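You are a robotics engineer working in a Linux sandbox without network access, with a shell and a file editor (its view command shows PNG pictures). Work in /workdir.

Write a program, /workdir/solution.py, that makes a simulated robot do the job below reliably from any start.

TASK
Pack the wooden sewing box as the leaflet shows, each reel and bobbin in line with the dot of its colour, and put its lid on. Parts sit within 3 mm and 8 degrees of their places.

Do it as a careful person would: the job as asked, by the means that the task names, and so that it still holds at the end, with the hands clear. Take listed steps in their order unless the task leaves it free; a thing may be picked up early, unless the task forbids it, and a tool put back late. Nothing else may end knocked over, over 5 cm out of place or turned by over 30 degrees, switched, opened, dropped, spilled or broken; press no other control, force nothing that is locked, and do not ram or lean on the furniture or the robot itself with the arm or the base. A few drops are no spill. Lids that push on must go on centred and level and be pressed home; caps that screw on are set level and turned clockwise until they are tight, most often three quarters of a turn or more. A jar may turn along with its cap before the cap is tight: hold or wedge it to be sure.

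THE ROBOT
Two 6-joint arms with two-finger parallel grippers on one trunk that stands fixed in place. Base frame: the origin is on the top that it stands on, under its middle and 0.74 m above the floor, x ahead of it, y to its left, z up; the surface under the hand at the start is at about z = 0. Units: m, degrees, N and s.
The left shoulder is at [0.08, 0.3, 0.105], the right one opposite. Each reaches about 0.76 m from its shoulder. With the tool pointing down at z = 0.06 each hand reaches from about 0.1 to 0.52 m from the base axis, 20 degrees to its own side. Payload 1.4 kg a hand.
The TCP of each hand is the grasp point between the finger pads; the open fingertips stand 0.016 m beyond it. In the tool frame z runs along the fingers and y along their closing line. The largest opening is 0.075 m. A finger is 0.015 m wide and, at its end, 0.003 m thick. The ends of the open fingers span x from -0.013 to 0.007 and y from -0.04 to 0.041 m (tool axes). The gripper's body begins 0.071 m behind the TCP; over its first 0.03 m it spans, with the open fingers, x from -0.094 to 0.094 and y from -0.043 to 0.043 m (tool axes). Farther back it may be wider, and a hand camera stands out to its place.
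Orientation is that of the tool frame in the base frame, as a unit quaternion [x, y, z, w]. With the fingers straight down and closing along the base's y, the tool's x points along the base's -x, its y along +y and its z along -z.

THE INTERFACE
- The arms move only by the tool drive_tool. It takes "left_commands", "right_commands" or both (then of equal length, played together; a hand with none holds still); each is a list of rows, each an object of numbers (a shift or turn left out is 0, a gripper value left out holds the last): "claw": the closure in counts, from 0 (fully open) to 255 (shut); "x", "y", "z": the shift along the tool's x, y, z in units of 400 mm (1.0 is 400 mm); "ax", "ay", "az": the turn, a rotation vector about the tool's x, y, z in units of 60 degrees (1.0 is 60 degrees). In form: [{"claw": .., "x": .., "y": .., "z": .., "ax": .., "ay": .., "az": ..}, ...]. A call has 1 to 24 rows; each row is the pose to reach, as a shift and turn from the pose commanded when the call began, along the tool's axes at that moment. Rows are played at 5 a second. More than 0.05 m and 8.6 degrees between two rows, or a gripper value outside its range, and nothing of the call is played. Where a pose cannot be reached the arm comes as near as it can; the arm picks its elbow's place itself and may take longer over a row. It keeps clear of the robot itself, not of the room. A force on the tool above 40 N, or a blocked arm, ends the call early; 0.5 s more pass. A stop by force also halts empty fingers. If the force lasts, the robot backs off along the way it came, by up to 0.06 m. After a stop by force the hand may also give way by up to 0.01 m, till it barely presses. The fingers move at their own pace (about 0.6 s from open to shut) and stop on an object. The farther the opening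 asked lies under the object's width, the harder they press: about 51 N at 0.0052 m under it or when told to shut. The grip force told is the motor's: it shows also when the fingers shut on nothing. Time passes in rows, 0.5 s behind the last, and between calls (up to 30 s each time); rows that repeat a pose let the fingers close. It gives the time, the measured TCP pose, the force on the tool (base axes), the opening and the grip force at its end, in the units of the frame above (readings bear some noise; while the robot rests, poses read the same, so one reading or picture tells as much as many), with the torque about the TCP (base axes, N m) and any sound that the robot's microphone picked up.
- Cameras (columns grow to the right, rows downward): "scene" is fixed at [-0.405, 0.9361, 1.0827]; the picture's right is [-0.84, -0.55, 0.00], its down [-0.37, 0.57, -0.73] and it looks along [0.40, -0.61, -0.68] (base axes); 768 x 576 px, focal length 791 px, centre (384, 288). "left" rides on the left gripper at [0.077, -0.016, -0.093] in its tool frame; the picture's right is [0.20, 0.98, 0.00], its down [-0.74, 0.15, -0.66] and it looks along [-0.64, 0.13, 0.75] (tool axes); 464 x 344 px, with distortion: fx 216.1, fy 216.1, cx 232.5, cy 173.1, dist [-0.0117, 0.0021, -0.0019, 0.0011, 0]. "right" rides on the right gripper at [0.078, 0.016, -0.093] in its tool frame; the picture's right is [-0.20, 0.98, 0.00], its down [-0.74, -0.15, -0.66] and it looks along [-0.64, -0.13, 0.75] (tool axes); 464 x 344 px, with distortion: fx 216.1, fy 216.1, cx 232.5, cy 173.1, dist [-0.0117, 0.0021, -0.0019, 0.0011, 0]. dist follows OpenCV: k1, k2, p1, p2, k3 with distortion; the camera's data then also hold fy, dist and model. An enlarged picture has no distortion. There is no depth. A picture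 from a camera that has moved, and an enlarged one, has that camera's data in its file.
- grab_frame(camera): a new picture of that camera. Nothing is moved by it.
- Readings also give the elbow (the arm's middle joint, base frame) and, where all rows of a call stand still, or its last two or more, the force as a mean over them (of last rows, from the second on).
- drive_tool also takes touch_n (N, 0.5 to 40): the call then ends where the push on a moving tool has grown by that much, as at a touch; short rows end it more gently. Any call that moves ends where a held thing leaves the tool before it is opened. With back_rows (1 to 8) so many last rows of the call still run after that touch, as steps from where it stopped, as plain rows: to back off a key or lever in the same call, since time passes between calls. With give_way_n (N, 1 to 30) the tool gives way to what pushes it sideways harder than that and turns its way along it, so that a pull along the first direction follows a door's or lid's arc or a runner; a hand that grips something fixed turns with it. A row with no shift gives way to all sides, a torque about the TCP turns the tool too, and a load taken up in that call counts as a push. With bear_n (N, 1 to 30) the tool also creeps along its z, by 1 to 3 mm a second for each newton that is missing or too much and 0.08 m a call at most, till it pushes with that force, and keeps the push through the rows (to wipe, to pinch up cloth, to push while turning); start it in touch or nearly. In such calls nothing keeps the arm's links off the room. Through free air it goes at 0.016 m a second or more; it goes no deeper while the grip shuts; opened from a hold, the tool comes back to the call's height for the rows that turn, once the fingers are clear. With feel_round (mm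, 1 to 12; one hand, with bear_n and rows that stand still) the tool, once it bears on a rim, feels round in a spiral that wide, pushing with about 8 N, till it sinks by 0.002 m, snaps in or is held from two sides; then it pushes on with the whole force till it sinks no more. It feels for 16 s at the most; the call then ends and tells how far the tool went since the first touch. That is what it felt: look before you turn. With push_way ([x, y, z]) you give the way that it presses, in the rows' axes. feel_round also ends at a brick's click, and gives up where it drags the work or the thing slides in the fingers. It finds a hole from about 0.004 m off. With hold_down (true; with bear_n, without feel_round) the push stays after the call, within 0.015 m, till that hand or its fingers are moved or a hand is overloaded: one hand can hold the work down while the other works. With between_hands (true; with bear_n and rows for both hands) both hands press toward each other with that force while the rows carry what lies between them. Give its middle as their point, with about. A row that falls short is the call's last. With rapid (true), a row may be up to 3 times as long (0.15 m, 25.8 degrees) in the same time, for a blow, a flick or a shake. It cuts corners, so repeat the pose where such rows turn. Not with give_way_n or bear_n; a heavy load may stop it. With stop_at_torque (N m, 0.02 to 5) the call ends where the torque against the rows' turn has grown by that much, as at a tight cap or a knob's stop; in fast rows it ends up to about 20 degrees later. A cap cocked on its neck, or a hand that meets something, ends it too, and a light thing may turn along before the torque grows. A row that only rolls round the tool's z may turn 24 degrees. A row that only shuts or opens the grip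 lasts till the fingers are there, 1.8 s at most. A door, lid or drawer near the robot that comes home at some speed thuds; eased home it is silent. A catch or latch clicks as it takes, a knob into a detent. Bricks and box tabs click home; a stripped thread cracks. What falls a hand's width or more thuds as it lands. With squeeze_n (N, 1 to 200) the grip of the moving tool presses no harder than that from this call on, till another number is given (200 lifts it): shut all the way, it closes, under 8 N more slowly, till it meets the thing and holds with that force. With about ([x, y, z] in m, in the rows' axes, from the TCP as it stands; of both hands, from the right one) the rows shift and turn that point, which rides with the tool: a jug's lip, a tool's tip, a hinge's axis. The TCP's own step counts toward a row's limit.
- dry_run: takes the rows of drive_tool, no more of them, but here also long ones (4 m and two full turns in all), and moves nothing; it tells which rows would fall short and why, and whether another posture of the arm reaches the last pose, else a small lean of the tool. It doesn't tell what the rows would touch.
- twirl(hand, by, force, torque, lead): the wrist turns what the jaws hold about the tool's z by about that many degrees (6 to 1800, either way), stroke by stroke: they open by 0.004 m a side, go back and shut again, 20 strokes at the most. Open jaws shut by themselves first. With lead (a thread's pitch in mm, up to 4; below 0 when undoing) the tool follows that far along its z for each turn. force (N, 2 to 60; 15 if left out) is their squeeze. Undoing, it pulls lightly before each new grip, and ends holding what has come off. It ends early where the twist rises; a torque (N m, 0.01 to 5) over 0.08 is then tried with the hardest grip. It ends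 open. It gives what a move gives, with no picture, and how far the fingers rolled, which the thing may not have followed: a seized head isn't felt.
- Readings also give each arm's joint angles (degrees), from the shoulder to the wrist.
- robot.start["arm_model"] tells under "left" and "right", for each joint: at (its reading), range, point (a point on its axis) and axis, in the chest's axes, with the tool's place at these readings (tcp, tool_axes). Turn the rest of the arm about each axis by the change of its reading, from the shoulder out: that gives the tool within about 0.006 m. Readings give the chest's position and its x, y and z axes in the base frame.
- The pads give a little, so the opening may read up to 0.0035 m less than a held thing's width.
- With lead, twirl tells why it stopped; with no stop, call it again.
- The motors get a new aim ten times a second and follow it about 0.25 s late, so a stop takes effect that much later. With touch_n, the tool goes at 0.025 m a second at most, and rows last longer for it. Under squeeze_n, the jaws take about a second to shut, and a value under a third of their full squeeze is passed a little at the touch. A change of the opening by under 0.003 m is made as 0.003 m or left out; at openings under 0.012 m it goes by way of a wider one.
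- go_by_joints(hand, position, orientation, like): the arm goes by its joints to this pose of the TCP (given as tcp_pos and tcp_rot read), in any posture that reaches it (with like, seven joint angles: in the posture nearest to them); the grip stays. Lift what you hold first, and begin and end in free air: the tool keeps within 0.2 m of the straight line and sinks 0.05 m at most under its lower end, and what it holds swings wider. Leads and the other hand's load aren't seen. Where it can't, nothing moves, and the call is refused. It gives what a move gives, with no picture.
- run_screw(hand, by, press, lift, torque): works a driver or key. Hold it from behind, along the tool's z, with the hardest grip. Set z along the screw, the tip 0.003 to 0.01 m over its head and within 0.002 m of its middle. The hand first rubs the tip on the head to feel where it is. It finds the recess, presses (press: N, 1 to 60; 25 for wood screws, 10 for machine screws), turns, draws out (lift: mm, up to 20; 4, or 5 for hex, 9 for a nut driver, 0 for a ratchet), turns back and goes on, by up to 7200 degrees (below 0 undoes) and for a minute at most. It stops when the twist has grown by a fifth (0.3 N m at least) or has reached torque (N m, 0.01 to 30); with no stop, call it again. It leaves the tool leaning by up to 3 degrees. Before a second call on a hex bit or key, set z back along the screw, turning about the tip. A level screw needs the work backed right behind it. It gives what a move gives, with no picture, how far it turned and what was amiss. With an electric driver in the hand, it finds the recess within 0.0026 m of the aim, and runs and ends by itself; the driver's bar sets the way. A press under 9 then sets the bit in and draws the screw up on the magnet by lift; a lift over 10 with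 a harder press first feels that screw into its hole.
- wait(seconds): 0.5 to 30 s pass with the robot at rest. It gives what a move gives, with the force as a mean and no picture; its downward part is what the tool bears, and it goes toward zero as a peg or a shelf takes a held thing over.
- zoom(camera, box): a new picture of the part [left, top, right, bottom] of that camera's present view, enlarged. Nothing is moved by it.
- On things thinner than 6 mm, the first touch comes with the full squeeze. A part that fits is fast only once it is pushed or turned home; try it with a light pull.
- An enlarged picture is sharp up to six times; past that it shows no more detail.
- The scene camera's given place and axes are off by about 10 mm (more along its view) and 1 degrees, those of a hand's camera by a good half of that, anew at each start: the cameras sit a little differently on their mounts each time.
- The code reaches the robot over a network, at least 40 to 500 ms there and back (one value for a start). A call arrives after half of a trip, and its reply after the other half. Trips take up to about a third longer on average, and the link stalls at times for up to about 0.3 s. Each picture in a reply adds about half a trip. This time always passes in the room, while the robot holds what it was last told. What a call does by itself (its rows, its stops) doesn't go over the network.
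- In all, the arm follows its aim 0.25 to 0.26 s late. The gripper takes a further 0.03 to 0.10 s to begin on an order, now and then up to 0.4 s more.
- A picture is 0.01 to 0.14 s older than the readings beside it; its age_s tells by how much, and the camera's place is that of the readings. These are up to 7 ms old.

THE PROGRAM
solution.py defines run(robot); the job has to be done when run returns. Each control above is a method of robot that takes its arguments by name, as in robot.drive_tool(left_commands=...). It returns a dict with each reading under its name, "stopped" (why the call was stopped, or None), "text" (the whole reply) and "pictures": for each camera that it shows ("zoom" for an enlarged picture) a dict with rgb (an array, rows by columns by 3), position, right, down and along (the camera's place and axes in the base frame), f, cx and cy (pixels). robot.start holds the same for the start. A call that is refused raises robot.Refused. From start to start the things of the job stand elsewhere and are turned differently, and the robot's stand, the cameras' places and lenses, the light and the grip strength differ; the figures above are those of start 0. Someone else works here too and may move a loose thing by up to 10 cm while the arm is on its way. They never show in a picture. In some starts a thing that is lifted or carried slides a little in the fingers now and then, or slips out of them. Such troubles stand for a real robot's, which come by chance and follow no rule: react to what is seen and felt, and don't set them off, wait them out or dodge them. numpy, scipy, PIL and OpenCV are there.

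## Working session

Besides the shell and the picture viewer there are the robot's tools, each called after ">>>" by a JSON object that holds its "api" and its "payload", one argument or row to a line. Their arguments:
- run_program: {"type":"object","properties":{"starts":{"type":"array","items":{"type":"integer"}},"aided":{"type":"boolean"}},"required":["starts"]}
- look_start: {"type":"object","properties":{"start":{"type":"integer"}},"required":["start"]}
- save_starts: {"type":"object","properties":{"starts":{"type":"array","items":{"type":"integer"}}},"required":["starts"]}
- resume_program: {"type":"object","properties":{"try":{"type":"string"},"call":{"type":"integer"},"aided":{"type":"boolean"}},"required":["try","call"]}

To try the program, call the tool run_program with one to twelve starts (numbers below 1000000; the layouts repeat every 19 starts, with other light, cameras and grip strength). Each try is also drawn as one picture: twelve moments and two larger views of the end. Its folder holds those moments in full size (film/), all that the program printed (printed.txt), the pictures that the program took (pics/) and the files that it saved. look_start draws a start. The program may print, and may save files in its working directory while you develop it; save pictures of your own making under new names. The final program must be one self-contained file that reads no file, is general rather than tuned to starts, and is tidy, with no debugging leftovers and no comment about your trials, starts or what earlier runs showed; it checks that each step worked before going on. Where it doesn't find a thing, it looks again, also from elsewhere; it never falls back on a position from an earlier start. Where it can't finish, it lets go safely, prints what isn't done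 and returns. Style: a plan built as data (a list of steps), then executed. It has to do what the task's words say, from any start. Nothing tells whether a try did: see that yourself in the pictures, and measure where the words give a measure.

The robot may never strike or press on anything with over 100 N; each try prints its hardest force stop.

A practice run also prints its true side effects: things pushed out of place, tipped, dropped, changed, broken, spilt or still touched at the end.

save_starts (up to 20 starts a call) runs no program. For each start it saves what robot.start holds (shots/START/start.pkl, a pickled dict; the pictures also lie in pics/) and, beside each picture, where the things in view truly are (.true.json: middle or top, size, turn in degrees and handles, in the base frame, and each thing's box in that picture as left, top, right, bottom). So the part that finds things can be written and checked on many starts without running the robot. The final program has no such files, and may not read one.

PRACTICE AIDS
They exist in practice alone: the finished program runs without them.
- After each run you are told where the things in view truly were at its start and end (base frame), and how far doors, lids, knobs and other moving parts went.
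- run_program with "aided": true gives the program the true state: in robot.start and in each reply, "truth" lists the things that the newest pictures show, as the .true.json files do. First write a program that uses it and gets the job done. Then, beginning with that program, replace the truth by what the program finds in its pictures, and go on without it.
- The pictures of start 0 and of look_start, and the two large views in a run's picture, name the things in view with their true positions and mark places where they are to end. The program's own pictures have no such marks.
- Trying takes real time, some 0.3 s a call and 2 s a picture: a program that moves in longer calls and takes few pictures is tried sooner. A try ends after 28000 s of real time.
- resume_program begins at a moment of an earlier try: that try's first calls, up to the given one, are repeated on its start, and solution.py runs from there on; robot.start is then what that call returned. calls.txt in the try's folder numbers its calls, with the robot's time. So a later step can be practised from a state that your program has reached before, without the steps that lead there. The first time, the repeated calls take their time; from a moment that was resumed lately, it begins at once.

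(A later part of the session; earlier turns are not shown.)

```bash
cd /workdir && cat mod/planner.py
```

```text
from arm import *

# ---------------------------------------------------------------- room to move

TILTS = np.arange(-138, 139, 6) * DEG
PINCH = np.array([-1.5, 0, 11]) * MM
GAP, LET_GO, RELAY = 2.5 * MM, 1.5 * MM, 4.0


class Kind:
    """A sort of part. A hold is (height, spin, offset, width, dislike), in mm and degrees; spins is how often it looks
    the same in a turn about its axis, and flips about its side; set down askew by up to lean, it falls onto its foot."""

    def __init__(self, shape, colour, holds, spins=24, flips=2, lean=18):
        self.shape, self.colour, self.round, self.lean = shape, colour, spins > 2, lean * DEG
        height, spin, offset, width, self.dislike = np.array(holds, float).T
        self.widths, self.lowest = width * MM, height.min() * MM
        self.spins = turn(Z, np.arange(spins) * 2 * np.pi / spins)
        self.flips = shift(*shape.centre) @ turn(Y, np.arange(flips) * 2 * np.pi / flips) @ shift(*-shape.centre)
        self.twins = (self.flips[:, None] @ self.spins).reshape(-1, 4, 4)
        holds = turn(Z, spin * DEG) @ shift(offset * MM, 0, height * MM)
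        self.grasps = self.twins @ (holds @ turn(Y, np.pi - TILTS)[:, None] @ shift(*-PINCH))[:, :, None]
        self.outline = shape.points[::1 + len(shape.points) // 150]

    def nearest(self, goal, T):
        """The pose most like T in which the part looks the same as it does at goal."""
        twins = goal @ self.twins
        best = twins[np.einsum('kij,ij', twins[:, :3, :3], T[:3, :3]).argmax()]
        R = best[:3, :3].T @ T[:3, :3]
        return best @ turn(Z, self.round * np.arctan2(R[Y, X] - R[X, Y], R[X, X] + R[Y, Y]))


def heights(width, *levels):
    return [(level, 0, 0, width, 0.25 * i) for i, level in enumerate(levels)]


@functools.cache
def hand_balls(opening):
    """Small balls along the edges of the gripper and its camera; the farther from the fingertips, the larger."""
    z = np.r_[16, 13.4, np.arange(10, -20, -4), np.arange(-22, -73, -7)]
    back, front, thick = (np.interp(-z, -FINGER[:, 0], FINGER[:, i]) for i in (1, 2, 3))
    finger = np.vstack([np.c_[x, y + opening / MM / 2, z] for x, y in (
        (back, 0 * z), (front, 0 * z), (front, thick), (back + 0.3 * thick, 0.7 * thick), ((back + front) / 2, 0.9 * thick))])
    palm = [(x, y, -70) for x in range(-94, 20, 12) for y in (0, 22, 43)]
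    half = np.vstack([np.c_[finger, np.interp(finger[:, Z], (-60, 10), (5, 1.2))], np.c_[palm, np.full(len(palm), 5)],
                      [(83, 17, -100, 23), (52, 10, -108, 24), (20, 10, -110, 28)]])
    return np.vstack([half, half * (1, -1, 1, 1)]) * MM


def carry(T, balls):
    centres = apply(T, balls[:, :3])
    return np.concatenate([centres, np.broadcast_to(balls[:, 3:], (*centres.shape[:-1], 1))], -1)


def gap_between(balls, others):
    a, b = balls[..., :3], others[:, :3]
    apart = np.sqrt(np.abs((a * a).sum(-1)[..., None] + (b * b).sum(-1) - 2 * a @ b.T))
    return ((apart - others[:, 3]).min(-1) - balls[..., 3]).min(-1)


class Terrain:
    """The heights of things as seen from above, and for each height how far each place is from anything higher."""

    CELL, CORNER, SIZE = 1.5 * MM, np.array([-0.09, -0.54]), np.array([560, 860])

    def __init__(self, bodies):
        self.height = np.zeros(self.SIZE, np.float32)
        for hull in sorted((apply(body.T, hull) for body in bodies for hull in body.shape.hulls), key=lambda h: h[:, Z].max()):
            step = 0.5 * MM if hull[:, Z].max() < 0.075 else 0.015
            corners = np.round((hull[:, 1::-1] - self.CORNER[::-1]) / self.CELL * 16).astype(np.int32)
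            cv2.fillConvexPoly(self.height, cv2.convexHull(corners), max(np.ceil(hull[:, Z].max() / step - 0.3) * step, 0.0), shift=4)
        self.levels, self.maps = np.unique(self.height), {}

    def cells(self, points):
        return np.clip(np.round((points[..., :2] - self.CORNER) / self.CELL), 0, self.SIZE - 1).astype(np.int32) @ (self.SIZE[1], 1)

    def top(self, points):
        return self.height.ravel()[self.cells(points)]

    def clearance(self, balls, margin=0.0):
        """The least sideways distance from some balls to anything that reaches up to them."""
        radius, cells = balls[..., 3] + margin, self.cells(balls)
        level, room = np.searchsorted(self.levels, balls[..., Z] - radius, 'right') - 1, np.zeros(cells.shape, np.float32)
        for k in np.flatnonzero(np.bincount(level[level >= 0])):
            if k not in self.maps:
                free = cv2.distanceTransform((self.height <= self.levels[k]).astype(np.uint8), cv2.DIST_L2, 5)
                self.maps[k] = (np.minimum(free, 85) * 3).astype(np.uint8).ravel()
            here = level == k
            room[here] = self.maps[k][cells[here]] * (self.CELL / 3)
        return (room - radius).min(-1)

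    def hides(self, points, eyes):
        """The share of some points that is hidden from each of some eyes."""
        along = points[:, None] + (eyes[:, None, None] - points[:, None]) * np.linspace(0.04, 0.6, 15)[:, None]
        return (self.top(along) > along[..., Z]).any(-1).mean(-1)

    def lift(self, kind, T):
        """How far a part has to rise to be free of its neighbours, and the fingers to be free of the part."""
        points, lifts = apply(T, kind.outline), np.arange(0.015, 0.12, 0.005)
        free = self.clearance(carry(shift(z=lifts), np.c_[points, np.full(len(points), 8 * MM)])) > 0
        return max(lifts[free.argmax()], np.ptp(points[:, Z]) - kind.lowest * abs(T[Z, Z]) + 0.012)


LINK_BALLS = (BALLS[:, 0] >= 2) & (BALLS[:, 0] <= 5)


def routes(belief, terrain, hand, goal, load):
    """Ways, as waypoints in joint angles, that take an arm and the balls of its load to a goal; the roomiest first."""
    start, raised = belief.q[hand], np.array([0, 5, 11, 19, 30, 45])[:, None] * DEG * (0, -1, 0, 0, 0, 0)
    folded = [np.r_[q[0], np.array([-25, 115, 65, 0]) * DEG, q[5]] for q in (start, goal)]
    ways = np.array([(start, a, b, goal) for a in (*(start + raised), folded[0]) for b in (*(goal + raised), folded[1])])
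    q = np.concatenate([np.linspace(ways[:, i], ways[:, i + 1], n, axis=1)[:, 1:] for i, n in enumerate((6, 36, 7))], 1)[:, :-1]
    arm, tools = belief.balls(hand, q), belief.tool(hand, q)
    balls = np.concatenate([arm[..., LINK_BALLS, :], carry(tools, load)], -2)
    other, = set(SIDE) - {hand}
    from_ends = np.minimum(*(length(tools[..., :3, 3] - belief.tool(hand, end)[:3, 3]) for end in (start, goal)))
    tight = [terrain.clearance(balls, margin) < 0 for margin in (0.5 * MM, np.minimum(0.3 * from_ends + MM, 0.014)[..., None], 0.025)]
    struck = tight[0] | (gap_between(arm, np.vstack([belief.balls(other), POLE])) < 0)
    leaving = np.cumprod(struck, axis=1).astype(bool) & (np.arange(q.shape[1]) < 4)
    effort = np.abs(np.diff(ways, axis=1)).max(2).sum(1) + 2 * (tools[..., Z, 3].max(1) - tools[..., Z, 3].min())
    cost = effort + (4 * leaving + 2 * tight[1] + 0.03 * tight[2]).sum(1)
    cost[(struck & ~leaving).any(1) | (ways[..., 1].min(1) < LOWEST[1])] = np.inf
    return [list(ways[k, 1:]) for k in np.argsort(cost) if np.isfinite(cost[k])]


# ---------------------------------------------------------------- where and how to hold a part

PARKED = {'left': np.array([75, -35, 125, 70, 0, 0]) * DEG, 'right': np.array([0, -60, 120, 80, 0, 0]) * DEG}


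def opening_for(width, gap):
    return round(float(np.clip(width + 2 * gap, 0.013, WIDE)), 3)


def strain(belief, terrain, hand, tools, width, gap, lift, sights):
    """How awkward it is to come straight down to each of some tool poses (infinite: impossible) with some points in sight,
    and the room at the fingers."""
    shape, tools = tools.shape[:-2], tools.reshape(-1, 4, 4)
    cost, room = np.full(len(tools), np.inf), np.zeros(len(tools))
    i = np.flatnonzero((tools[:, Z, Z] < -0.42) & (np.abs(tools[:, Z, Y]) < 0.4))
    if len(i):
        q = belief.joints(hand, tools[i])
        slack = np.minimum(joint_room(q), joint_room(belief.joints(hand, shift(z=lift) @ tools[i])))
        i, q, slack = (a[slack > 1.5 * DEG] for a in (i, q, slack))
    if len(i):
        room[i] = np.minimum(*(terrain.clearance(carry(tools[i], hand_balls(w))) for w in (round(width, 3), opening_for(width, gap))))
        i, q, slack = (a[room[i] > 0] for a in (i, q, slack))
    if len(i):
        other, = set(SIDE) - {hand}
        arm, cameras = belief.balls(hand, q), shift(z=lift / 2) @ tools[i] @ belief.place(hand)
        free = np.min([terrain.clearance(arm[:, LINK_BALLS]), gap_between(arm, np.vstack([belief.balls(other, PARKED[other]), POLE])) - 5 * MM,
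                       gap_between(arm[:, BALLS[:, 0] >= 4], np.vstack([FOOT, belief.balls(hand)[:2]])) + 12 * MM], 0)
        cost[i] = (4 * np.exp(-room[i] / (2 * MM)) + 2.5 * np.exp(-slack / (4 * DEG)) + 3 * np.exp(-np.abs(free) / (15 * MM))
                   + 2 * (1 + tools[i, Z, Z]) + 12 * tools[i, Z, Y] ** 2 + 0.06 * q[:, 5] ** 2
                   + 4 * terrain.hides(sights, cameras[:, :3, 3]) ** 2 + 1.5 * np.maximum(cameras[:, Z, Z] + 0.55, 0)
                   + sum(weight * np.exp(-dot(q - bad, q - bad) / (20 * DEG) ** 2) for bad, weight in belief.shunned[hand])
                   + np.where(free > 5 * MM, 0, np.inf))
    return cost.reshape(shape), room.reshape(shape)


@dataclasses.dataclass
class Move:
    """A way down to a part that lies, or is to lie, at pose T."""
    cost: float
    hand: str = ''
    T: np.ndarray = None
    tool: np.ndarray = None
    width: float = 0.0
    room: float = 0.0
    lift: float = 0.0
    gap: float = 0.0
    final: bool = False

    @property
    def opening(self):
        return opening_for(self.width, self.gap + min(self.room / 2, 2 * self.gap + MM))


class Router:
    """Plans one part's way to its goal, if need be over stops on the table, where the other hand or another grip takes over.
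    With no goal, any stop far enough from where the part is will do."""

    def __init__(self, belief, terrain, kind, goal, source):
        self.belief, self.terrain, self.kind, self.goal, self.source = belief, terrain, kind, goal, source
        self.onward = {hand: np.full(kind.grasps.shape[:2], np.inf) if goal is None else self.table(hand, goal) for hand in SIDE}
        self.stops, self.depth = [], 0

    def sights(self, T):
        """Points of the part that the hand's camera should see just before it is at pose T."""
        centre = self.kind.shape.centre
        return apply(shift(z=8 * MM) @ T, centre + 0.6 * (self.kind.shape.corners - centre))

    def strains(self, hand, T, grasps, gap=GAP):
        lift = self.terrain.lift(self.kind, T)
        both = [strain(self.belief, self.terrain, hand, T @ grasps[:, k], width, gap, lift, self.sights(T)) for k, width in enumerate(self.kind.widths)]
        return *np.stack(both, 2), lift

    def table(self, hand, T):
        """The least strain at a pose for each tilt and hold."""
        grasps = self.kind.grasps[:, :, :len(self.kind.spins) * (1 + (T[Z, Z] < 0.5 and len(self.kind.flips) > 1))]
        return self.strains(hand, T, grasps, LET_GO)[0].min(2)

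    def rests(self, lying):
        """Poses on free parts of the table, well apart."""
        kind, rests = self.kind, []
        spots = shift(*np.array(list(itertools.product(np.arange(0.13, 0.4, 0.02), np.arange(-0.3, 0.3, 0.02)))).T)
        if lying:
            turns = turn(Z, np.arange(6) * np.pi / 3) @ shift(-kind.shape.centre[Z], 0, kind.shape.hi[X]) @ turn(Y, 90 * DEG)
        else:
            turns = turn(Z, np.arange(1 if kind.round else 6) * np.pi / 6)
        for R in turns:
            outline = apply(R, kind.outline) * (1, 1, 0) + (0, 0, MM)
            room = self.terrain.clearance(carry(spots, np.c_[outline, np.zeros(len(outline))]))
            merit = np.minimum(room, 0.05) - 0.2 * length(spots[:, :2, 3] - (0.2, 0))
            if self.goal is None:
                merit[length(spots[:, :2, 3] - self.source[:2, 3]) < 0.08] = -1
            for _ in range(5 if len(turns) == 1 else 2):
                k = np.where(room > 0.012, merit, -1).argmax()
                if room[k] > 0.012 and merit[k] > -1:
                    rests.append(spots[k] @ R)
                    merit[length(spots[:, :2, 3] - spots[k, :2, 3]) < 0.055] = -1
        return rests

    def leans(self, T, anyhow=False):
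        """By how many steps of tilt a part may be set down askew at a stop, and the dislike of each."""
        most = int(self.kind.lean / (6 * DEG) + 0.01) if T[Z, Z] > 0.5 else 0
        return [(k, 1.5 * (k / max(most, 1)) ** 2 if abs(k) <= most else 40 + abs(k)) for k in range(-15, 16) if abs(k) <= most or anyhow]

    def widen(self):
        """Adds stops where the part stands, and the next time stops where it lies."""
        self.depth += 1
        if self.depth == 1 or self.kind.round:
            self.stops += [[T, {hand: self.table(hand, T) for hand in SIDE}, np.inf] for T in self.rests(self.depth > 1)]
        for _ in range(2):
            for stop in self.stops:
                T, tables, _ = stop
                done = self.goal is None and T[Z, Z] > 0.5
                stop[2] = 0 if done else RELAY * (1 + (T[Z, Z] < 0.5)) + min((tables[h] + self.kind.dislike + self.onward[h]).min() for h in SIDE)
            for (T, tables, later), hand in itertools.product(self.stops, SIDE):
                for k, dislike in self.leans(T):
                    self.onward[hand] = np.minimum(self.onward[hand], np.roll(tables[hand], k, 0) + dislike + later)

    def search(self, moves):
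        while True:
            best = min(moves(), key=lambda move: move.cost, default=Move(np.inf))
            if best.cost < (RELAY + 1, 4 * RELAY, np.inf)[self.depth] or self.depth == 2:
                return best
            self.widen()

    def take(self, T, nearness=0.0):
        """The best grasp of the part at pose T; with nearness, one that needs little turning of the hand."""
        tools = T @ self.kind.grasps

        def moves():
            for hand, (cost, room, lift) in strains.items():
                total = cost + (self.onward[hand] + self.kind.dislike)[..., None] + nearness * self.turning(hand, tools)
                k = np.unravel_index(total.argmin(), total.shape)
                yield Move(total[k] + (GAP - gap) / MM * 3, hand, T, tools[k], self.kind.widths[k[1]], room[k], lift, gap)

        for gap in (GAP, LET_GO):
            strains = {hand: self.strains(hand, T, self.kind.grasps, gap) for hand in SIDE}
            if any(np.isfinite(cost).any() for cost, _, _ in strains.values()) and np.isfinite((best := self.search(moves)).cost):
                return best
        return Move(np.inf)

    def put(self, hand, grip, width, nearness=0.0):
        """The best place to bring the part to, held at pose grip in the tool; if nothing else fits, it is set down anyhow."""
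        def move(T, poses, dislike, final):
            drops = np.array([0, 2, 5])[:, None]
            lift, tools = self.terrain.lift(self.kind, T), shift(z=drops * MM) @ poses @ inv(grip)
            cost, room = strain(self.belief, self.terrain, hand, tools, width, LET_GO, lift, self.sights(T))
            cost = cost + dislike + drops ** 2 / 5 + nearness * self.turning(hand, tools)
            k = np.unravel_index(cost.argmin(), cost.shape)
            return Move(cost[k], hand, T, tools[k], width, room[k], lift, LET_GO, final)

        def moves(anyhow=False):
            if self.goal is not None:
                yield move(self.goal, self.goal @ self.kind.twins, 0, True)
            for T, _, later in self.stops:
                for k, dislike in self.leans(T, anyhow):
                    poses = T @ self.kind.twins @ twist(np.r_[0, 0, 0, grip[Y, :3] * k * 6 * DEG], self.kind.shape.centre)
                    poses[:, Z, 3] -= apply(poses, self.kind.outline)[..., Z].min(1)
                    yield move(T, poses, dislike + min(later, 100), False)

        best = self.search(moves)
        return best if np.isfinite(best.cost) else self.search(functools.partial(moves, True))

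    def turning(self, hand, tools):
        return np.sqrt(np.abs(3 - np.einsum('...ij,ij', tools[..., :3, :3], self.belief.tool(hand)[:3, :3])))
```

```bash
cd /workdir && cat mod/vision.py
```

```text
from shapes import *

# ---------------------------------------------------------------- pictures

# What a paint may look like in any light: ramps of hue (degrees), saturation and brightness (1 is a well lit table).
ANY = (-1, -1, 9, 9)
LOOKS = dict(red=((340, 350, 369, 377), (0.12, 0.3, 9, 9), ANY), pink=((275, 300, 348, 358), (0.06, 0.16, 0.52, 0.62), (0.2, 0.3, 9, 9)),
             yellow=((37, 42, 64, 75), (0.3, 0.55, 9, 9), ANY), brass=((24, 31, 50, 58), (0.56, 0.72, 9, 9), (0.1, 0.2, 9, 9)),
             gold=((30, 37, 58, 66), (0.25, 0.5, 9, 9), ANY), blue=((210, 219, 235, 247), (0.13, 0.4, 9, 9), (0.08, 0.15, 9, 9)),
             chalk=((185, 203, 224, 234), (0.1, 0.2, 0.42, 0.55), (0.3, 0.4, 9, 9)), green=((100, 120, 150, 163), (0.15, 0.33, 9, 9), ANY),
             purple=((245, 257, 290, 305), (0.2, 0.38, 9, 9), ANY), beech=((20, 28, 44, 54), (0.12, 0.25, 0.62, 0.74), (0.15, 0.3, 9, 9)),
             black=(None, (-1, -1, 0.2, 0.4), (-1, -1, 0.36, 0.52)), white=(None, (-1, -1, 0.16, 0.28), (0.25, 0.4, 9, 9)),
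             bore=(None, ANY, (-1, -1, 0.48, 0.72)), lid=((8, 17, 42, 50), (0.12, 0.25, 9, 9), ANY))

ALIKE = dict(white=('table', 'paper', 'foot'), black=('grip', 'felt', 'plate'))


def ramp(x, limits):
    a, b, c, d = limits
    return np.clip(np.minimum((x - a) / (b - a + 1e-6), (d - x) / (d - c + 1e-6)), 0, 1)


def camera_pose(picture):
    return pose(Rotation.from_matrix(np.c_[picture['right'], picture['down'], picture['along']]), picture['position'])


def white_balance(rgb):
    """Channel gains that make the light, nearly grey parts of a picture grey."""
    pixels, gain = rgb[::4, ::4].reshape(-1, 3).astype(float), np.ones(3)
    pixels = pixels[(pixels.max(1) < 250) & (pixels.min(1) > 90)]
    for limit in (0.25, 0.12, 0.08):
        grey = pixels[np.ptp(pixels * gain, axis=1) < limit * (pixels * gain).max(1)]
        if len(grey) > 50:
            gain = np.median(grey, 0).mean() / np.median(grey, 0)
    return gain


def sample(image, uv):
    flat = np.asarray(uv, np.float32).reshape(-1, 2)
    grid = np.vstack([flat, np.zeros((256 - len(flat) % 256, 2), np.float32)]).reshape(-1, 256, 2)
    out = cv2.remap(image, grid, None, cv2.INTER_LINEAR, borderMode=cv2.BORDER_REPLICATE)
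    return out.reshape(-1, *image.shape[2:])[:len(flat)].reshape(*np.shape(uv)[:-1], *image.shape[2:])


class View:
    """A pinhole picture; T is the camera's pose (x right, y down, z along)."""

    def __init__(self, name, picture, gain):
        self.name = name
        rgb, self.f, self.c = picture['rgb'], picture['f'], np.array([picture['cx'], picture['cy']]) - 0.5
        if 'dist' in picture:
            rgb = cv2.undistort(rgb, np.array([[self.f, 0, self.c[0]], [0, picture['fy'], self.c[1]], [0, 0, 1]]), np.array(picture['dist']))
        self.rgb = cv2.GaussianBlur(np.minimum(rgb * gain, 255 * gain.min()).astype(np.float32), (0, 0), 0.6)
        self.T, self.size = camera_pose(picture), np.array(rgb.shape[1::-1])
        self.hidden, self.maps = np.zeros(rgb.shape[:2], np.uint8), {}

    @property
    def eye(self):
        return self.T[:3, 3]

    def hsv(self):
        bright = max(np.percentile(self.rgb[::6, ::6].max(2), 90), 150)
        return cv2.split(cv2.cvtColor(self.rgb / np.float32(bright), cv2.COLOR_RGB2HSV))

    def likeness(self, paint):
        """How much each pixel looks like a paint, from 0 to 1."""
        if paint not in self.maps:
            (hue, saturation, value), (hues, saturations, values) = self.hsv, LOOKS[paint]
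            self.maps[paint] = ramp(saturation, saturations) * ramp(value, values)
            if hues:
                self.maps[paint] *= ramp(np.where(hue < hues[0], hue + 360, hue), hues)
        return self.maps[paint]

    def project(self, points):
        Q = (points - self.eye) @ self.T[:3, :3]
        return Q[..., :2] / np.maximum(Q[..., 2:], MM) * self.f + self.c

    def rays(self, uv):
        return unit(np.concatenate([(uv - self.c) / self.f, np.ones((*uv.shape[:-1], 1))], -1)) @ self.T[:3, :3].T

    def pixels_per_metre(self, point):
        return self.f / max((point - self.eye) @ self.T[:3, Z], 0.02)

    def shows(self, uv, rim=3):
        u = np.clip(np.round(uv), 0, self.size - 1).astype(int)
        return ((uv > rim) & (uv < self.size - 1 - rim)).all(-1) & (self.hidden[u[..., 1], u[..., 0]] == 0)

    def hide(self, balls):
        for ball in balls[(balls[:, :3] - self.eye) @ self.T[:3, Z] > balls[:, 3]]:
            centre = np.clip(self.project(ball[:3]), -2e4, 2e4).astype(int).tolist()
            cv2.circle(self.hidden, centre, int(ball[3] * self.pixels_per_metre(ball[:3])), 1, -1)

    def covered(self, bodies, grow):
        """The pixels that some bodies cover, grown by so many pixels."""
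        mask, k = np.zeros_like(self.hidden), np.ones((2 * int(abs(grow)) + 1,) * 2)
        for hull in (apply(body.T, hull) for body in bodies for hull in body.shape.hulls):
            cv2.fillConvexPoly(mask, cv2.convexHull(np.clip(self.project(hull), -2e4, 2e4).astype(np.int32)), 1)
        return (cv2.dilate if grow > 0 else cv2.erode)(mask, k) > 0

    def rectified(self, image, area, height, step):
        """An image as seen from above, for things at one height; rows run along x, columns along y."""
        x, y = np.meshgrid(np.arange(*area[0], step), np.arange(*area[1], step), indexing='ij')
        points = np.dstack([x, y, np.full(x.shape, height)])
        uv = self.project(points)
        return sample(image, uv), self.shows(uv), points


class Edges:
    """The edges of some bodies that a view should show, with the step in colour across them."""

    def __init__(self, view, bodies, others, most=1400):
        points, ways = zip(*(body.shape.edges(apply(inv(body.T), view.eye)) for body in bodies))
        P = np.vstack([apply(body.T, p) for body, p in zip(bodies, points)])
        ways = np.vstack([w @ body.T[:3, :3].T for body, w in zip(bodies, ways)])
        uv, far = view.project(P), length(P - view.eye)
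        ways = view.project(P + 1e-4 * ways) - uv
        index = np.flatnonzero(view.shows(uv) & (length(ways) * far > 2e-5 * view.f))
        if len(index) > most:
            index = index[np.linspace(0, len(index) - 1, most).astype(int)]
        normal, far = unit(ways[index]) @ [[0, 1], [-1, 0]], far[index]
        probes = uv[index] + np.array([-1.5, -0.15, 0.15, 1.5])[:, None, None] * normal
        depth, who, paint, colour = (a.reshape(4, -1, *a.shape[1:]) for a in cast(view.eye, view.rays(probes).reshape(-1, 3), [*bodies, *others]))
        change = length(np.diff(colour, axis=0))
        good = (change[1] > 30) & (change[0] + change[2] < 0.3 * change[1]) & (np.abs(depth[1:3].min(0) - far) < 1.5 * MM + 3 * far / view.f)
        self.index, self.P, self.normal, self.step = index[good], P[index[good]], normal[good], (colour[3] - colour[0])[good]
        self.crease = (paint[0] == paint[3])[good]

    def response(self, view, P, reach):
        """How well each place along each edge's normal, half a pixel apart, shows the expected step; shadows may turn a crease round."""
        uv = view.project(P)[:, None] + np.arange(-2 * reach - 2, 2 * reach + 3)[:, None] / 2 * self.normal[:, None]
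        along = (self.normal @ [[0, 1], [-1, 0]])[:, None]
        profile = sum(sample(view.rgb, uv + k * along) for k in (-1, 0, 1)) / 3
        change = profile[:, 4:] - profile[:, :-4]
        size, agree = length(change), dot(change, unit(self.step)[:, None])
        agree = np.maximum(agree, -0.9 * agree * self.crease[:, None])
        return np.maximum(agree ** 2 / (size + 1e-6), 0.45 * size) * view.shows(uv[:, 2:-2], 1)

    def offsets(self, view, P, reach):
        """The offset along each normal of the best edge nearby, and a weight for it."""
        R = self.response(view, P, reach + 1)
        s, each = np.arange(R.shape[1]) / 2 - reach - 1, np.arange(len(R))
        peak = np.pad((R[:, 1:-1] >= R[:, :-2]) & (R[:, 1:-1] > R[:, 2:]), ((0, 0), (1, 1)))
        k = np.clip((peak * R * np.exp(-0.5 * (s / reach) ** 2)).argmax(1), 1, len(s) - 2)
        a, b, c = (R[each, k + i] for i in (-1, 0, 1))
        return s[k] + np.clip(0.25 * (a - c) / (a - 2 * b + c - 1e-6), -0.25, 0.25), peak[each, k] * np.clip((b - 5) / 35, 0, 1)

    def jacobian(self, view, P, pivot):
        """Pixels along each normal for a shift and a turn about pivot."""
        Q = (P - view.eye) @ view.T[:3, :3]
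        g = np.c_[self.normal, -(self.normal * Q[:, :2]).sum(1) / Q[:, Z]] * (view.f / Q[:, 2:]) @ view.T[:3, :3].T
        return np.c_[g, np.cross(P - pivot, g)]


def best_twist(score, cov, steps, first, later):
    """A random search for the twist with the best score(twists, stage) under a Gaussian prior; steps are the covariances of its stages."""
    rng, prior, best = np.random.default_rng(0), inv(cov + 1e-14 * np.eye(6)), np.zeros((1, 6))
    for stage, step in enumerate([1.2 * cov, *steps]):
        n = later if stage else first
        tried = np.vstack([best, best[rng.integers(len(best), size=n)] + rng.standard_normal((n, 6)) @ np.linalg.cholesky(step + 1e-14 * np.eye(6)).T])
        merit = score(tried, stage) - 0.005 * dot(tried @ prior, tried)
        best = tried[np.argsort(-merit)[:max(3, int(later / 10 * 0.02 ** (stage / len(steps))))]]
    return best[0]


class Fit:
    """Moves bodies, all as one, onto their edges in a view, under a Gaussian prior cov on a twist about pivot.
    info and pull are what the picture tells of that twist; score is the share of the edges that it shows."""

    def __init__(self, view, bodies, others, pivot, cov):
        d, prior = np.zeros(6), np.linalg.inv(cov + 1e-14 * np.eye(6))
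        self.motion, self.cov, self.score, self.count, edges, rest = np.eye(4), cov, 0.0, 0, None, None
        for reaches in ((), (3, 2), (2, 1.5)):
            M = twist(d, pivot)
            if not reaches or length(view.project(apply(M, rest)) - view.project(edges.P)).max() > 2.5:
                edges = Edges(view, [Body(b.shape, M @ b.T) for b in bodies], others)
                rest = apply(inv(M), edges.P)
            if len(rest) < 12:
                return
            if not reaches:
                d = self.search(view, edges, pivot, cov)
            for reach in reaches:
                P = apply(twist(d, pivot), rest)
                miss, weight = edges.offsets(view, P, int(np.ceil(reach)))
                J, step = edges.jacobian(view, P, pivot + d[:3]), np.zeros(6)
                for _ in range(4):
                    w = weight / (1 + ((miss - J @ step) / (0.3 * reach)) ** 2) ** 2 / 0.6 ** 2
                    self.info = J.T @ (J * w[:, None])
                    step = np.linalg.solve(self.info + prior, J.T @ (w * miss) - prior @ d)
                d = untwist(twist(step, pivot + d[:3]) @ twist(d, pivot), pivot)
        self.motion, self.cov, self.pull = twist(d, pivot), np.linalg.inv(self.info + prior), (self.info + prior) @ d
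        self.score, self.count = float(np.mean((weight > 0.1) & (np.abs(miss - J @ step) < 1))), len(miss)

    @staticmethod
    def search(view, edges, pivot, cov):
        pick = np.unique(np.linspace(0, len(edges.P) - 1, 350).astype(int))
        J = edges.jacobian(view, edges.P, pivot)[pick]
        wide = np.sqrt(np.percentile(dot(J @ cov, J), 90))
        reach = int(np.clip(3 * wide, 4, 70))
        R = edges.response(view, edges.P, reach)[pick]
        R = R * (R >= cv2.dilate(R, np.ones((1, 3))))
        R = (R ** 2 / (R ** 2 + (10 + 0.05 * length(edges.step[pick])[:, None]) ** 2)).astype(np.float32)
        blurs = np.geomspace(np.clip(wide / 2.5, 1, 8), 0.8, int(np.clip(3 + wide, 4, 10)))

        def score(twists, stage):
            table = np.max([np.exp(-0.5 * r * r) * cv2.dilate(R, np.ones((1, 2 * int(2 * (r + 0.25) * blurs[stage]) + 1))) for r in np.arange(0, 2.4, 0.4)], 0)
            table = np.pad(table, ((0, 0), (1, 1)))
            k = np.clip(twists.astype(np.float32) @ (2 * J.T).astype(np.float32) + (2 * reach + 1.5), 0, 4 * reach + 2).astype(np.int32)
            return table.ravel()[k + np.arange(len(J)) * table.shape[1]].mean(1)

        steps = [inv(3 * inv(cov + 1e-14 * np.eye(6)) + J.T @ J / len(J) / (0.7 * blur) ** 2) for blur in blurs[1:]]
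        return best_twist(score, cov, steps, int(np.clip(300 * wide, 400, 4000)), int(np.clip(100 * wide, 150, 700)))


class Patch:
    """Points on a body, with the paints that they should show, and points round it that should not show its colour.
    seen is the share of the body that nothing hides."""

    def __init__(self, view, body, others, colour):
        n, reach = 27, 1.3 * body.shape.radius * view.pixels_per_metre(body.centre)
        uv = view.project(body.centre) + np.dstack(np.meshgrid(*[np.linspace(-reach, reach, n)] * 2)).reshape(-1, 2)
        rays, far = view.rays(uv), length(body.centre - view.eye)
        depth, who, paint, _ = cast(view.eye, rays, [body])
        behind, _, backdrop, _ = cast(view.eye, rays, others)
        on, shown = who == 0, view.shows(uv, 1)
        near = cv2.dilate(on.reshape(n, n).astype(np.uint8), cv2.getStructuringElement(cv2.MORPH_ELLIPSE, (5, 5))).ravel() > 0
        inside = on & shown & (depth < behind + 4 * MM)
        alike = np.isin(backdrop, [PAINTS.index(p) for p in (colour, *ALIKE.get(colour, ()))])
        around = near & ~on & shown & (behind > far - body.shape.radius) & ~alike
        self.view, self.body, self.seen = view, body, inside.sum() / max(on.sum(), 1)
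        points, telling = view.eye + rays * np.where(on, depth, far)[:, None], np.where(alike & (paint == PAINTS.index(colour)), 0.03, 1.0)
        groups = [(PAINTS[p], inside & (paint == p)) for p in np.unique(paint[inside]) if PAINTS[p] in LOOKS]
        weights = np.array([np.sqrt(telling[group].sum()) * (1.6 if name == 'bore' else 1) for name, group in groups])
        self.groups = [(name, points[group], w / max(weights.sum(), 6)) for (name, group), w in zip(groups, weights)]
        if around.any():
            self.groups.append((colour, points[around], -0.8 * around.sum() / (near & ~on).sum()))

    def score(self, twists, stage=None):
        M, total = twist(twists, self.body.centre), np.zeros(len(twists))
        for paint, P, weight in self.groups:
            total += weight * sample(self.view.likeness(paint), self.view.project(apply(M, P[::1 + len(P) // 60]))).mean(1)
        return total

    def search(self, cov, stages=4):
        d = best_twist(self.score, cov, [cov * 0.16 * 0.38 ** k for k in range(stages - 1)], 60 * stages, 25 * stages)
        return twist(d, self.body.centre) @ self.body.T, self.score(d[None])[0]


class Sighting:
    """Where a view shows a body near a guessed pose: by its edges and, if they are in doubt, by its colours first."""

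    def __init__(self, view, body, others, colour, cov):
        self.quality, T = -1.0, body.T
        for attempt in range(3):
            start = Body(body.shape, Patch(view, body, others, colour).search(cov)[0] if attempt == 1 else T)
            fit = Fit(view, [start], others, start.centre, cov * (1, 0.5, 0.25)[attempt])
            found = Body(body.shape, fit.motion @ start.T)
            patch = Patch(view, found, others, colour)
            match = patch.score(np.zeros((1, 6)))[0]
            quality = (match + fit.score) / 2 * min(1, 0.4 + 1.2 * patch.seen)
            if attempt == 0 or fit.score + 0.3 * match > self.score + 0.3 * self.match + 0.02:
                self.T = T = found.T
                self.cov, self.score, self.match, self.seen, self.quality = fit.cov, fit.score, match, patch.seen, quality
            if self.score > 0.8:
                break


def blobs(view, colour, radius, height, area, known, wooden, most):
    """Places where a patch of a colour, about so wide and so high, is not explained by the known bodies.
    Off the wooden bodies, white only tells by its shadows and its bore."""
    image = view.likeness(colour).copy()
    if colour == 'white':
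        fine, value = max(0.8, 0.8 * MM * view.pixels_per_metre(np.r_[np.mean(area, 1), 0])), np.log(view.hsv[2] + 0.1)
        detail = np.abs(cv2.GaussianBlur(value, (0, 0), fine) - cv2.GaussianBlur(value, (0, 0), 2.5 * fine))
        image = np.where(view.covered(wooden, -2), image, np.clip(detail / 0.04 - 0.2, 0, 1) * ~view.covered([*wooden, *known], 3 * fine))
    image[view.covered(known, 1)] = 0
    step = 1.5 * MM
    image, shown, points = view.rectified(image, area, height, step)
    image = cv2.GaussianBlur(image * shown, (0, 0), 0.6 * radius / step) - cv2.GaussianBlur(image * shown, (0, 0), 1.6 * radius / step)
    peaks = (image > 0.08) & shown & (image >= cv2.dilate(image, np.ones((int(1.5 * radius / step) * 2 + 1,) * 2)))
    return points[peaks][np.argsort(-image[peaks])[:most]]


def rectangles(view, half, height, area, most):
    """The likeliest poses of a wooden rectangle with these half sides that lies level at this height."""
    step = 2.5 * MM
    blur = max(0.5, 0.4 * step * view.pixels_per_metre(np.r_[np.mean(area, 1), 0]))
    image, shown, points = view.rectified(cv2.GaussianBlur(np.dstack([view.rgb, view.likeness('lid')]), (0, 0), blur), area, height, step)
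    wood = cv2.dilate(image[..., 3], np.ones((3, 3))) * cv2.erode(shown.astype(np.uint8), np.ones((3, 3)))
    gradient = np.stack([cv2.Sobel(np.log(image[..., :3] + 20), -1, *order) / 8 for order in ((0, 1), (1, 0))], -1)
    gradient = np.take_along_axis(gradient, length(gradient).argmax(2)[..., None, None], 2)[:, :, 0]
    gradient = (gradient * (wood / (length(gradient) + 0.04))[..., None]).astype(np.float32)
    n, middle, found = int(np.hypot(*shown.shape)), np.array(shown.shape) / 2, []
    a, b = np.round(np.array(half) / step).astype(int)
    for yaw in np.arange(0, 180, 2.5) * DEG:
        R = turn(Z, yaw)[:2, :2]
        back = np.c_[R, middle - R @ (n / 2, n / 2)]
        along, across = np.moveaxis(np.abs(cv2.warpAffine(gradient, back[::-1][:, [1, 0, 2]], (n, n), flags=cv2.WARP_INVERSE_MAP | cv2.INTER_LINEAR)
                                           @ R.astype(np.float32)), 2, 0)
        ends, sides = cv2.blur(np.maximum(along - 2 * across, 0), (2 * b + 1, 2)), cv2.blur(np.maximum(across - 2 * along, 0), (2, 2 * a + 1))
        total = sum(np.roll(np.sqrt(np.abs(line) + 0.02), k * s, axis) for line, k, axis in ((ends, a, 0), (sides, b, 1)) for s in (-1, 1))
        for _ in range(3):
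            i, j = np.unravel_index(total.argmax(), total.shape)
            found.append((total[i, j], points[0, 0, :2] + back @ (i - 0.5, j - 0.5, 1) * step, yaw))
            total[max(i - 6, 0):i + 7, max(j - 6, 0):j + 7] = 0
    kept = []
    for _, place, yaw in sorted(found, key=lambda f: -f[0]):
        if all(length(place - p) > 0.015 or abs(np.sin(yaw - w)) > 0.12 for p, w in kept):
            kept.append((place, yaw))
    return [shift(*place) @ turn(Z, yaw) for place, yaw in kept[:most]]
```

```bash
cd /workdir && cat ex.sh sm.py lg.py ed.py dd.py; export OMP_NUM_THREADS=1; python sm.py 022_start3; ./ex.sh 022_start3 "pincushion 849" 60
```

```text
#!/bin/bash
# ex.sh run "part call" nlines [filter]
grep -A$3 -m1 "^$2" /workdir/runs/$1/dev.txt | grep -v -E "${4:-hover|landmark|review}" | sed -E 's/ +/ /g; s/\[ /[/g; s/ \]/]/g' | cut -c1-${5:-140}
"""sm.py run...: one line per part"""
import sys,re
for run in sys.argv[1:]:
    print(run);cur=None;rows=[]
    for l in open(f'/workdir/runs/{run}/dev.txt'):
        m=re.match(r'([a-z][a-z ]+) (\d+) (\d+) (\d+)$',l)
        if m: cur=dict(n=m[1],call=m[2],t=int(m[3]),s='');rows.append(cur);continue
        if not cur: continue
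        if 'BLOCKED' in l: cur['s']+='b'
        elif 'SLID' in l: cur['s']+='S'
        elif l.startswith('TROUBLE'): cur['s']+='['+' '.join(l.split()[2:-1])[:28]+']'
        elif l.startswith('  stop'): cur['s']+='>relay'
        elif 'found' in l: cur['s']+='H'
        elif 'no way' in l: cur['s']+='w'
        elif 'TEXT' in l: cur['s']+='T'
        elif l.startswith('END'): print('  ',l.strip()[-40:])
    print('  '+'; '.join(f"{r['n'].replace(' bobbin','B').replace(' reel','R')}@{r['call']} "+re.sub(r'b{4,}',lambda m:f'b{len(m[0])}',r['s']) for r in rows))
import sys,pickle;sys.path.insert(0,'/workdir/mod')
from belief import *
np.set_printoptions(precision=1,suppress=True,linewidth=200)
def log(run):
    f=open(f'/workdir/runs/{run}/log.pkl','rb');out=[]
    while True:
        try: out.append(pickle.load(f))
        except EOFError: return out
def chain(run):
    st=pickle.load(open(f'/workdir/runs/{run}/start.pkl','rb'));A={h:read_pose(st,h) for h in SIDE};t=0
    for n,a,o in log(run):
        for h in SIDE:
            if h+'_commands' in a:
                r=a[h+'_commands'][-1];A[h]=A[h]@twist(np.array([r[k] for k in('x','y','z','ax','ay','az')])*np.repeat([.4,60*DEG],3),np.zeros(3))
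                yield n,h,a,o,A[h],read_pose(o,h)
if __name__=='__main__':
    for n,h,a,o,A,M in chain(sys.argv[1]):
        d=untwist(M@inv(A),A[:3,3])
        print(n,h[0],len(a[h+'_commands']),f"{o['time']:.1f}",M[:3,3]/MM,'q',np.array(o[h+'_joint angles']).round(),'d',d[:3]/MM,d[3:]/DEG)
def sub(f,*pairs):
    s=open(f'/workdir/mod/{f}.py').read()
    for a,b in zip(pairs[::2],pairs[1::2]):
        assert s.count(a)==1,(f,a,s.count(a))
        s=s.replace(a,b)
    open(f'/workdir/mod/{f}.py','w').write(s)
def swap(f,start,end,text):
    s=open(f'/workdir/mod/{f}.py').read();assert s.count(start)==1,(start,s.count(start));a=s.index(start);b=s.index(end,a+1) if end else len(s)
    open(f'/workdir/mod/{f}.py','w').write(s[:a]+text+s[b:])
from dv import *
from world import make_parts
PARTS={p.name:p for p in make_parts()}
def rd(path):
    v,name,T,st=pickle.load(open(path,'rb'))
        d=v;v=View.__new__(View);v.__dict__.update(d);v.maps={};v.rgb=cv2.imdecode(d['rgb'],-1);v.hidden=cv2.imdecode(d['hidden'],-1)
    v.rgb=v.rgb.astype(np.float32)
    others=[TABLE,STAND,POSTS,Body(LEAFLET,st['leaflet']),Body(box_shape(st['threads']),st['box']),Body(BOARD,st['board'])]+[Body(PARTS[n].kind.shape,t) for n,t in st['parts'].items() if n!=name]
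    if v.name in SIDE: others+=[Body(PALM,v.tool),*fingers(v.tool,v.opening)]
    return v,PARTS[name],T,others,st
def pics(pats,name='a',cols=4,k=1,ov=True):
    fs=[f for p in pats for f in sorted(glob.glob('/workdir/runs/'+p))];ims=[]
    for f in fs:
        v,p,T,o,st=rd(f)
        im=overlay(v,[Body(p.kind.shape,T)] if ov else [],o,k)
        cv2.putText(im,f.split('runs/')[1].replace('start','s')[:-4],(2,12),0,0.4,(255,0,255),1);ims.append(im)
    mont(ims,name,cols)
022_start3
   box', 'put the lid on'] 2045 2568.6 6791
  redR@47 ; yellowR@81 [yellow reel is not seen wher]; blueR@92 b; blackR@129 ; whiteR@159 [fingers missed the white ree]; whiteR@176 >relay; whiteR@197 ; yellowR@232 H; blueB@275 ; blackB@310 ; yellowB@342 ; redB@372 www; whiteB@415 ; tape measure@446 ; chalk@476 b14[chalk does not go in]; chalk@582 b14[chalk does not go in]; chalk@685 bbbSb11[chalk does not go in]; chalk@781 b4; thimble@819 ; pincushion@849 b14[pincushion does not go in]; pincushion@956 b14[pincushion does not go in]; pincushion@1056 b14[pincushion does not go in]; pincushion@1153 b14[pincushion does not go in]; pincushion@1247 b14[pincushion does not go in]; pincushion@1343 b14[pincushion does not go in]; pincushion@1440 b14[pincushion does not go in]; pincushion@1546 b14[pincushion does not go in]; pincushion@1646 b14[pincushion does not go in]; pincushion@1743 b14[pincushion does not go in]; pincushion@1838 b14[pincushion does not go in]; pincushion@1937 b14[pincushion does not go in]; pincushion@2034 [pincushion could not be pack]>relay
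pincushion 849 1158 2282
 0.85/0.78 0.85/0.78 seen 1.00 study [0.9 -2. 0.3] tilt 0.7 TRUE [-0.9 1.2 -0.5] t0
 take left cost 2.7 room 47.3 above 0.2
 down [1. -0.6 2.5] [-0. -0.2 -0.5 0.5 -0. 0.1]
 down [0.9 -0.3 0.3]
 grip 39.2 40.0 [0.6 0.1 0.8]
 0.89/0.89 0.88/0.88 seen 1.00 load [-0.8 0.3 -0.1] [-0.1 -0.6 0.1] TRUE [-0.9 2. -1.] t0
 put cost 3.2 room 1.2 True [444.6 133.8 8.6]
 box 0.87 0.86/0.85 0.86/0.85 seen 1.00 load [0.2 -0. -0.3] [0.1 -0.1 -0.] TRUE [-0.8 0.6 -0.9] t0
 box 0.79 0.86/0.81 0.86/0.80 seen 1.00 load [0.1 -0. -0.2] [0.2 -0.1 -0.1] TRUE [-1.2 0.7 -0.3] t0
 in 2.6 lag 4.3 [-0. 0.3 -0.] 6.9 [-1.5 0.2 1.7]
 BLOCKED [-0. 0.3 -0.] rest 0.7
 box 0.83 0.86/0.80 0.86/0.80 seen 1.00 load [0.2 -0. -0.3] [0.2 -0.1 -0.1] TRUE [-0.8 0.6 -0.3] t1
 in 2.6 lag 4.5 [-0.9 -0.6 0.] 7.1 [1.4 -0.8 3.3]
 BLOCKED [-0.9 -0.6 0.] rest 0.5
 box 0.81 0.86/0.84 0.87/0.84 seen 1.00 load [0.2 -0. -0.3] [0.2 -0.1 -0.1] TRUE [-0.4 0.4 -0.6] t0
 in 2.6 lag 4.0 [-0.1 0.8 -0.1] 6.6 [0.4 0. 3.5]
 BLOCKED [-0.1 0.8 -0.1] rest 1.0
 box 0.84 0.85/0.81 0.86/0.81 seen 1.00 load [0.2 -0. -0.3] [0.2 -0.1 -0.1] TRUE [-0.7 0.3 -0.8] t1
 in 2.6 lag 5.0 [0.2 0.7 0.2] 7.6 [-1.2 1. 4.2]
 BLOCKED [0.2 0.7 0.2] rest 0.0
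 box 0.84 0.86/0.81 0.87/0.82 seen 1.00 load [0.2 -0. -0.3] [0.2 -0.1 -0.1] TRUE [-0.6 -0. -1.] t1
 in 2.6 lag 4.5 [0.7 0.5 -0.] 7.1 [-1.5 0.3 2.8]
 BLOCKED [0.7 0.5 -0.] rest 0.5
 box 0.81 0.86/0.82 0.87/0.83 seen 1.00 load [0.2 -0. -0.3] [0.2 -0.1 -0.1] TRUE [-1. 1.5 -0.5] t1
 in 2.6 lag 4.4 [-0.2 0.1 0.2] 7.0 [0.3 0.1 3.2]
 BLOCKED [-0.2 0.1 0.2] rest 0.6
 box 0.83 0.85/0.83 0.85/0.83 seen 1.00 load [0.2 -0. -0.3] [0.2 -0.1 -0.1] TRUE [-0.8 0.2 -0.1] t1
 in 2.6 lag 4.9 [0.5 1. -0.] 7.5 [1.5 1.2 3.7]
 BLOCKED [0.5 1. -0.] rest 0.1
 box 0.81 0.86/0.82 0.87/0.83 seen 1.00 load [0.2 -0. -0.3] [0.2 -0.1 -0.1] TRUE [-0.7 0.1 -0.9] t1
 in 2.6 lag 4.3 [-1.3 0.4 -0.1] 6.9 [1.1 -0.1 5.2]
 BLOCKED [-1.3 0.4 -0.1] rest 0.7
 box 0.83 0.87/0.81 0.87/0.81 seen 1.00 load [0.2 -0. -0.3] [0.3 -0.1 -0.1] TRUE [-1.2 0.4 -0.1] t1
 in 2.6 lag 5.3 [1.1 0.7 0.] 7.9 [0.1 1.9 4.8]
 BLOCKED [1.1 0.7 0.] rest -0.3
 box 0.83 0.87/0.84 0.87/0.84 seen 1.00 load [0.2 -0. -0.3] [0.3 -0.1 -0.1] TRUE [-1.3 1. -0.9] t1
 in 2.6 lag 5.1 [-0.8 -1.6 -0.] 7.7 [1.5 -1.9 4.7]
 BLOCKED [-0.8 -1.6 -0.] rest -0.1
 box 0.78 0.86/0.80 0.87/0.79 seen 1.00 load [0.2 -0. -0.3] [0.2 -0.1 -0.1] TRUE [-1.1 1.1 -0.3] t0
 in 2.6 lag 4.2 [0.4 0.8 0.] 6.8 [-0.8 0.9 3.8]
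 BLOCKED [0.4 0.8 0.] rest 0.8
 box 0.81 0.86/0.83 0.86/0.83 seen 1.00 load [0.2 -0. -0.3] [0.2 -0.1 -0.1] TRUE [-1.1 0.7 -0.8] t1
```

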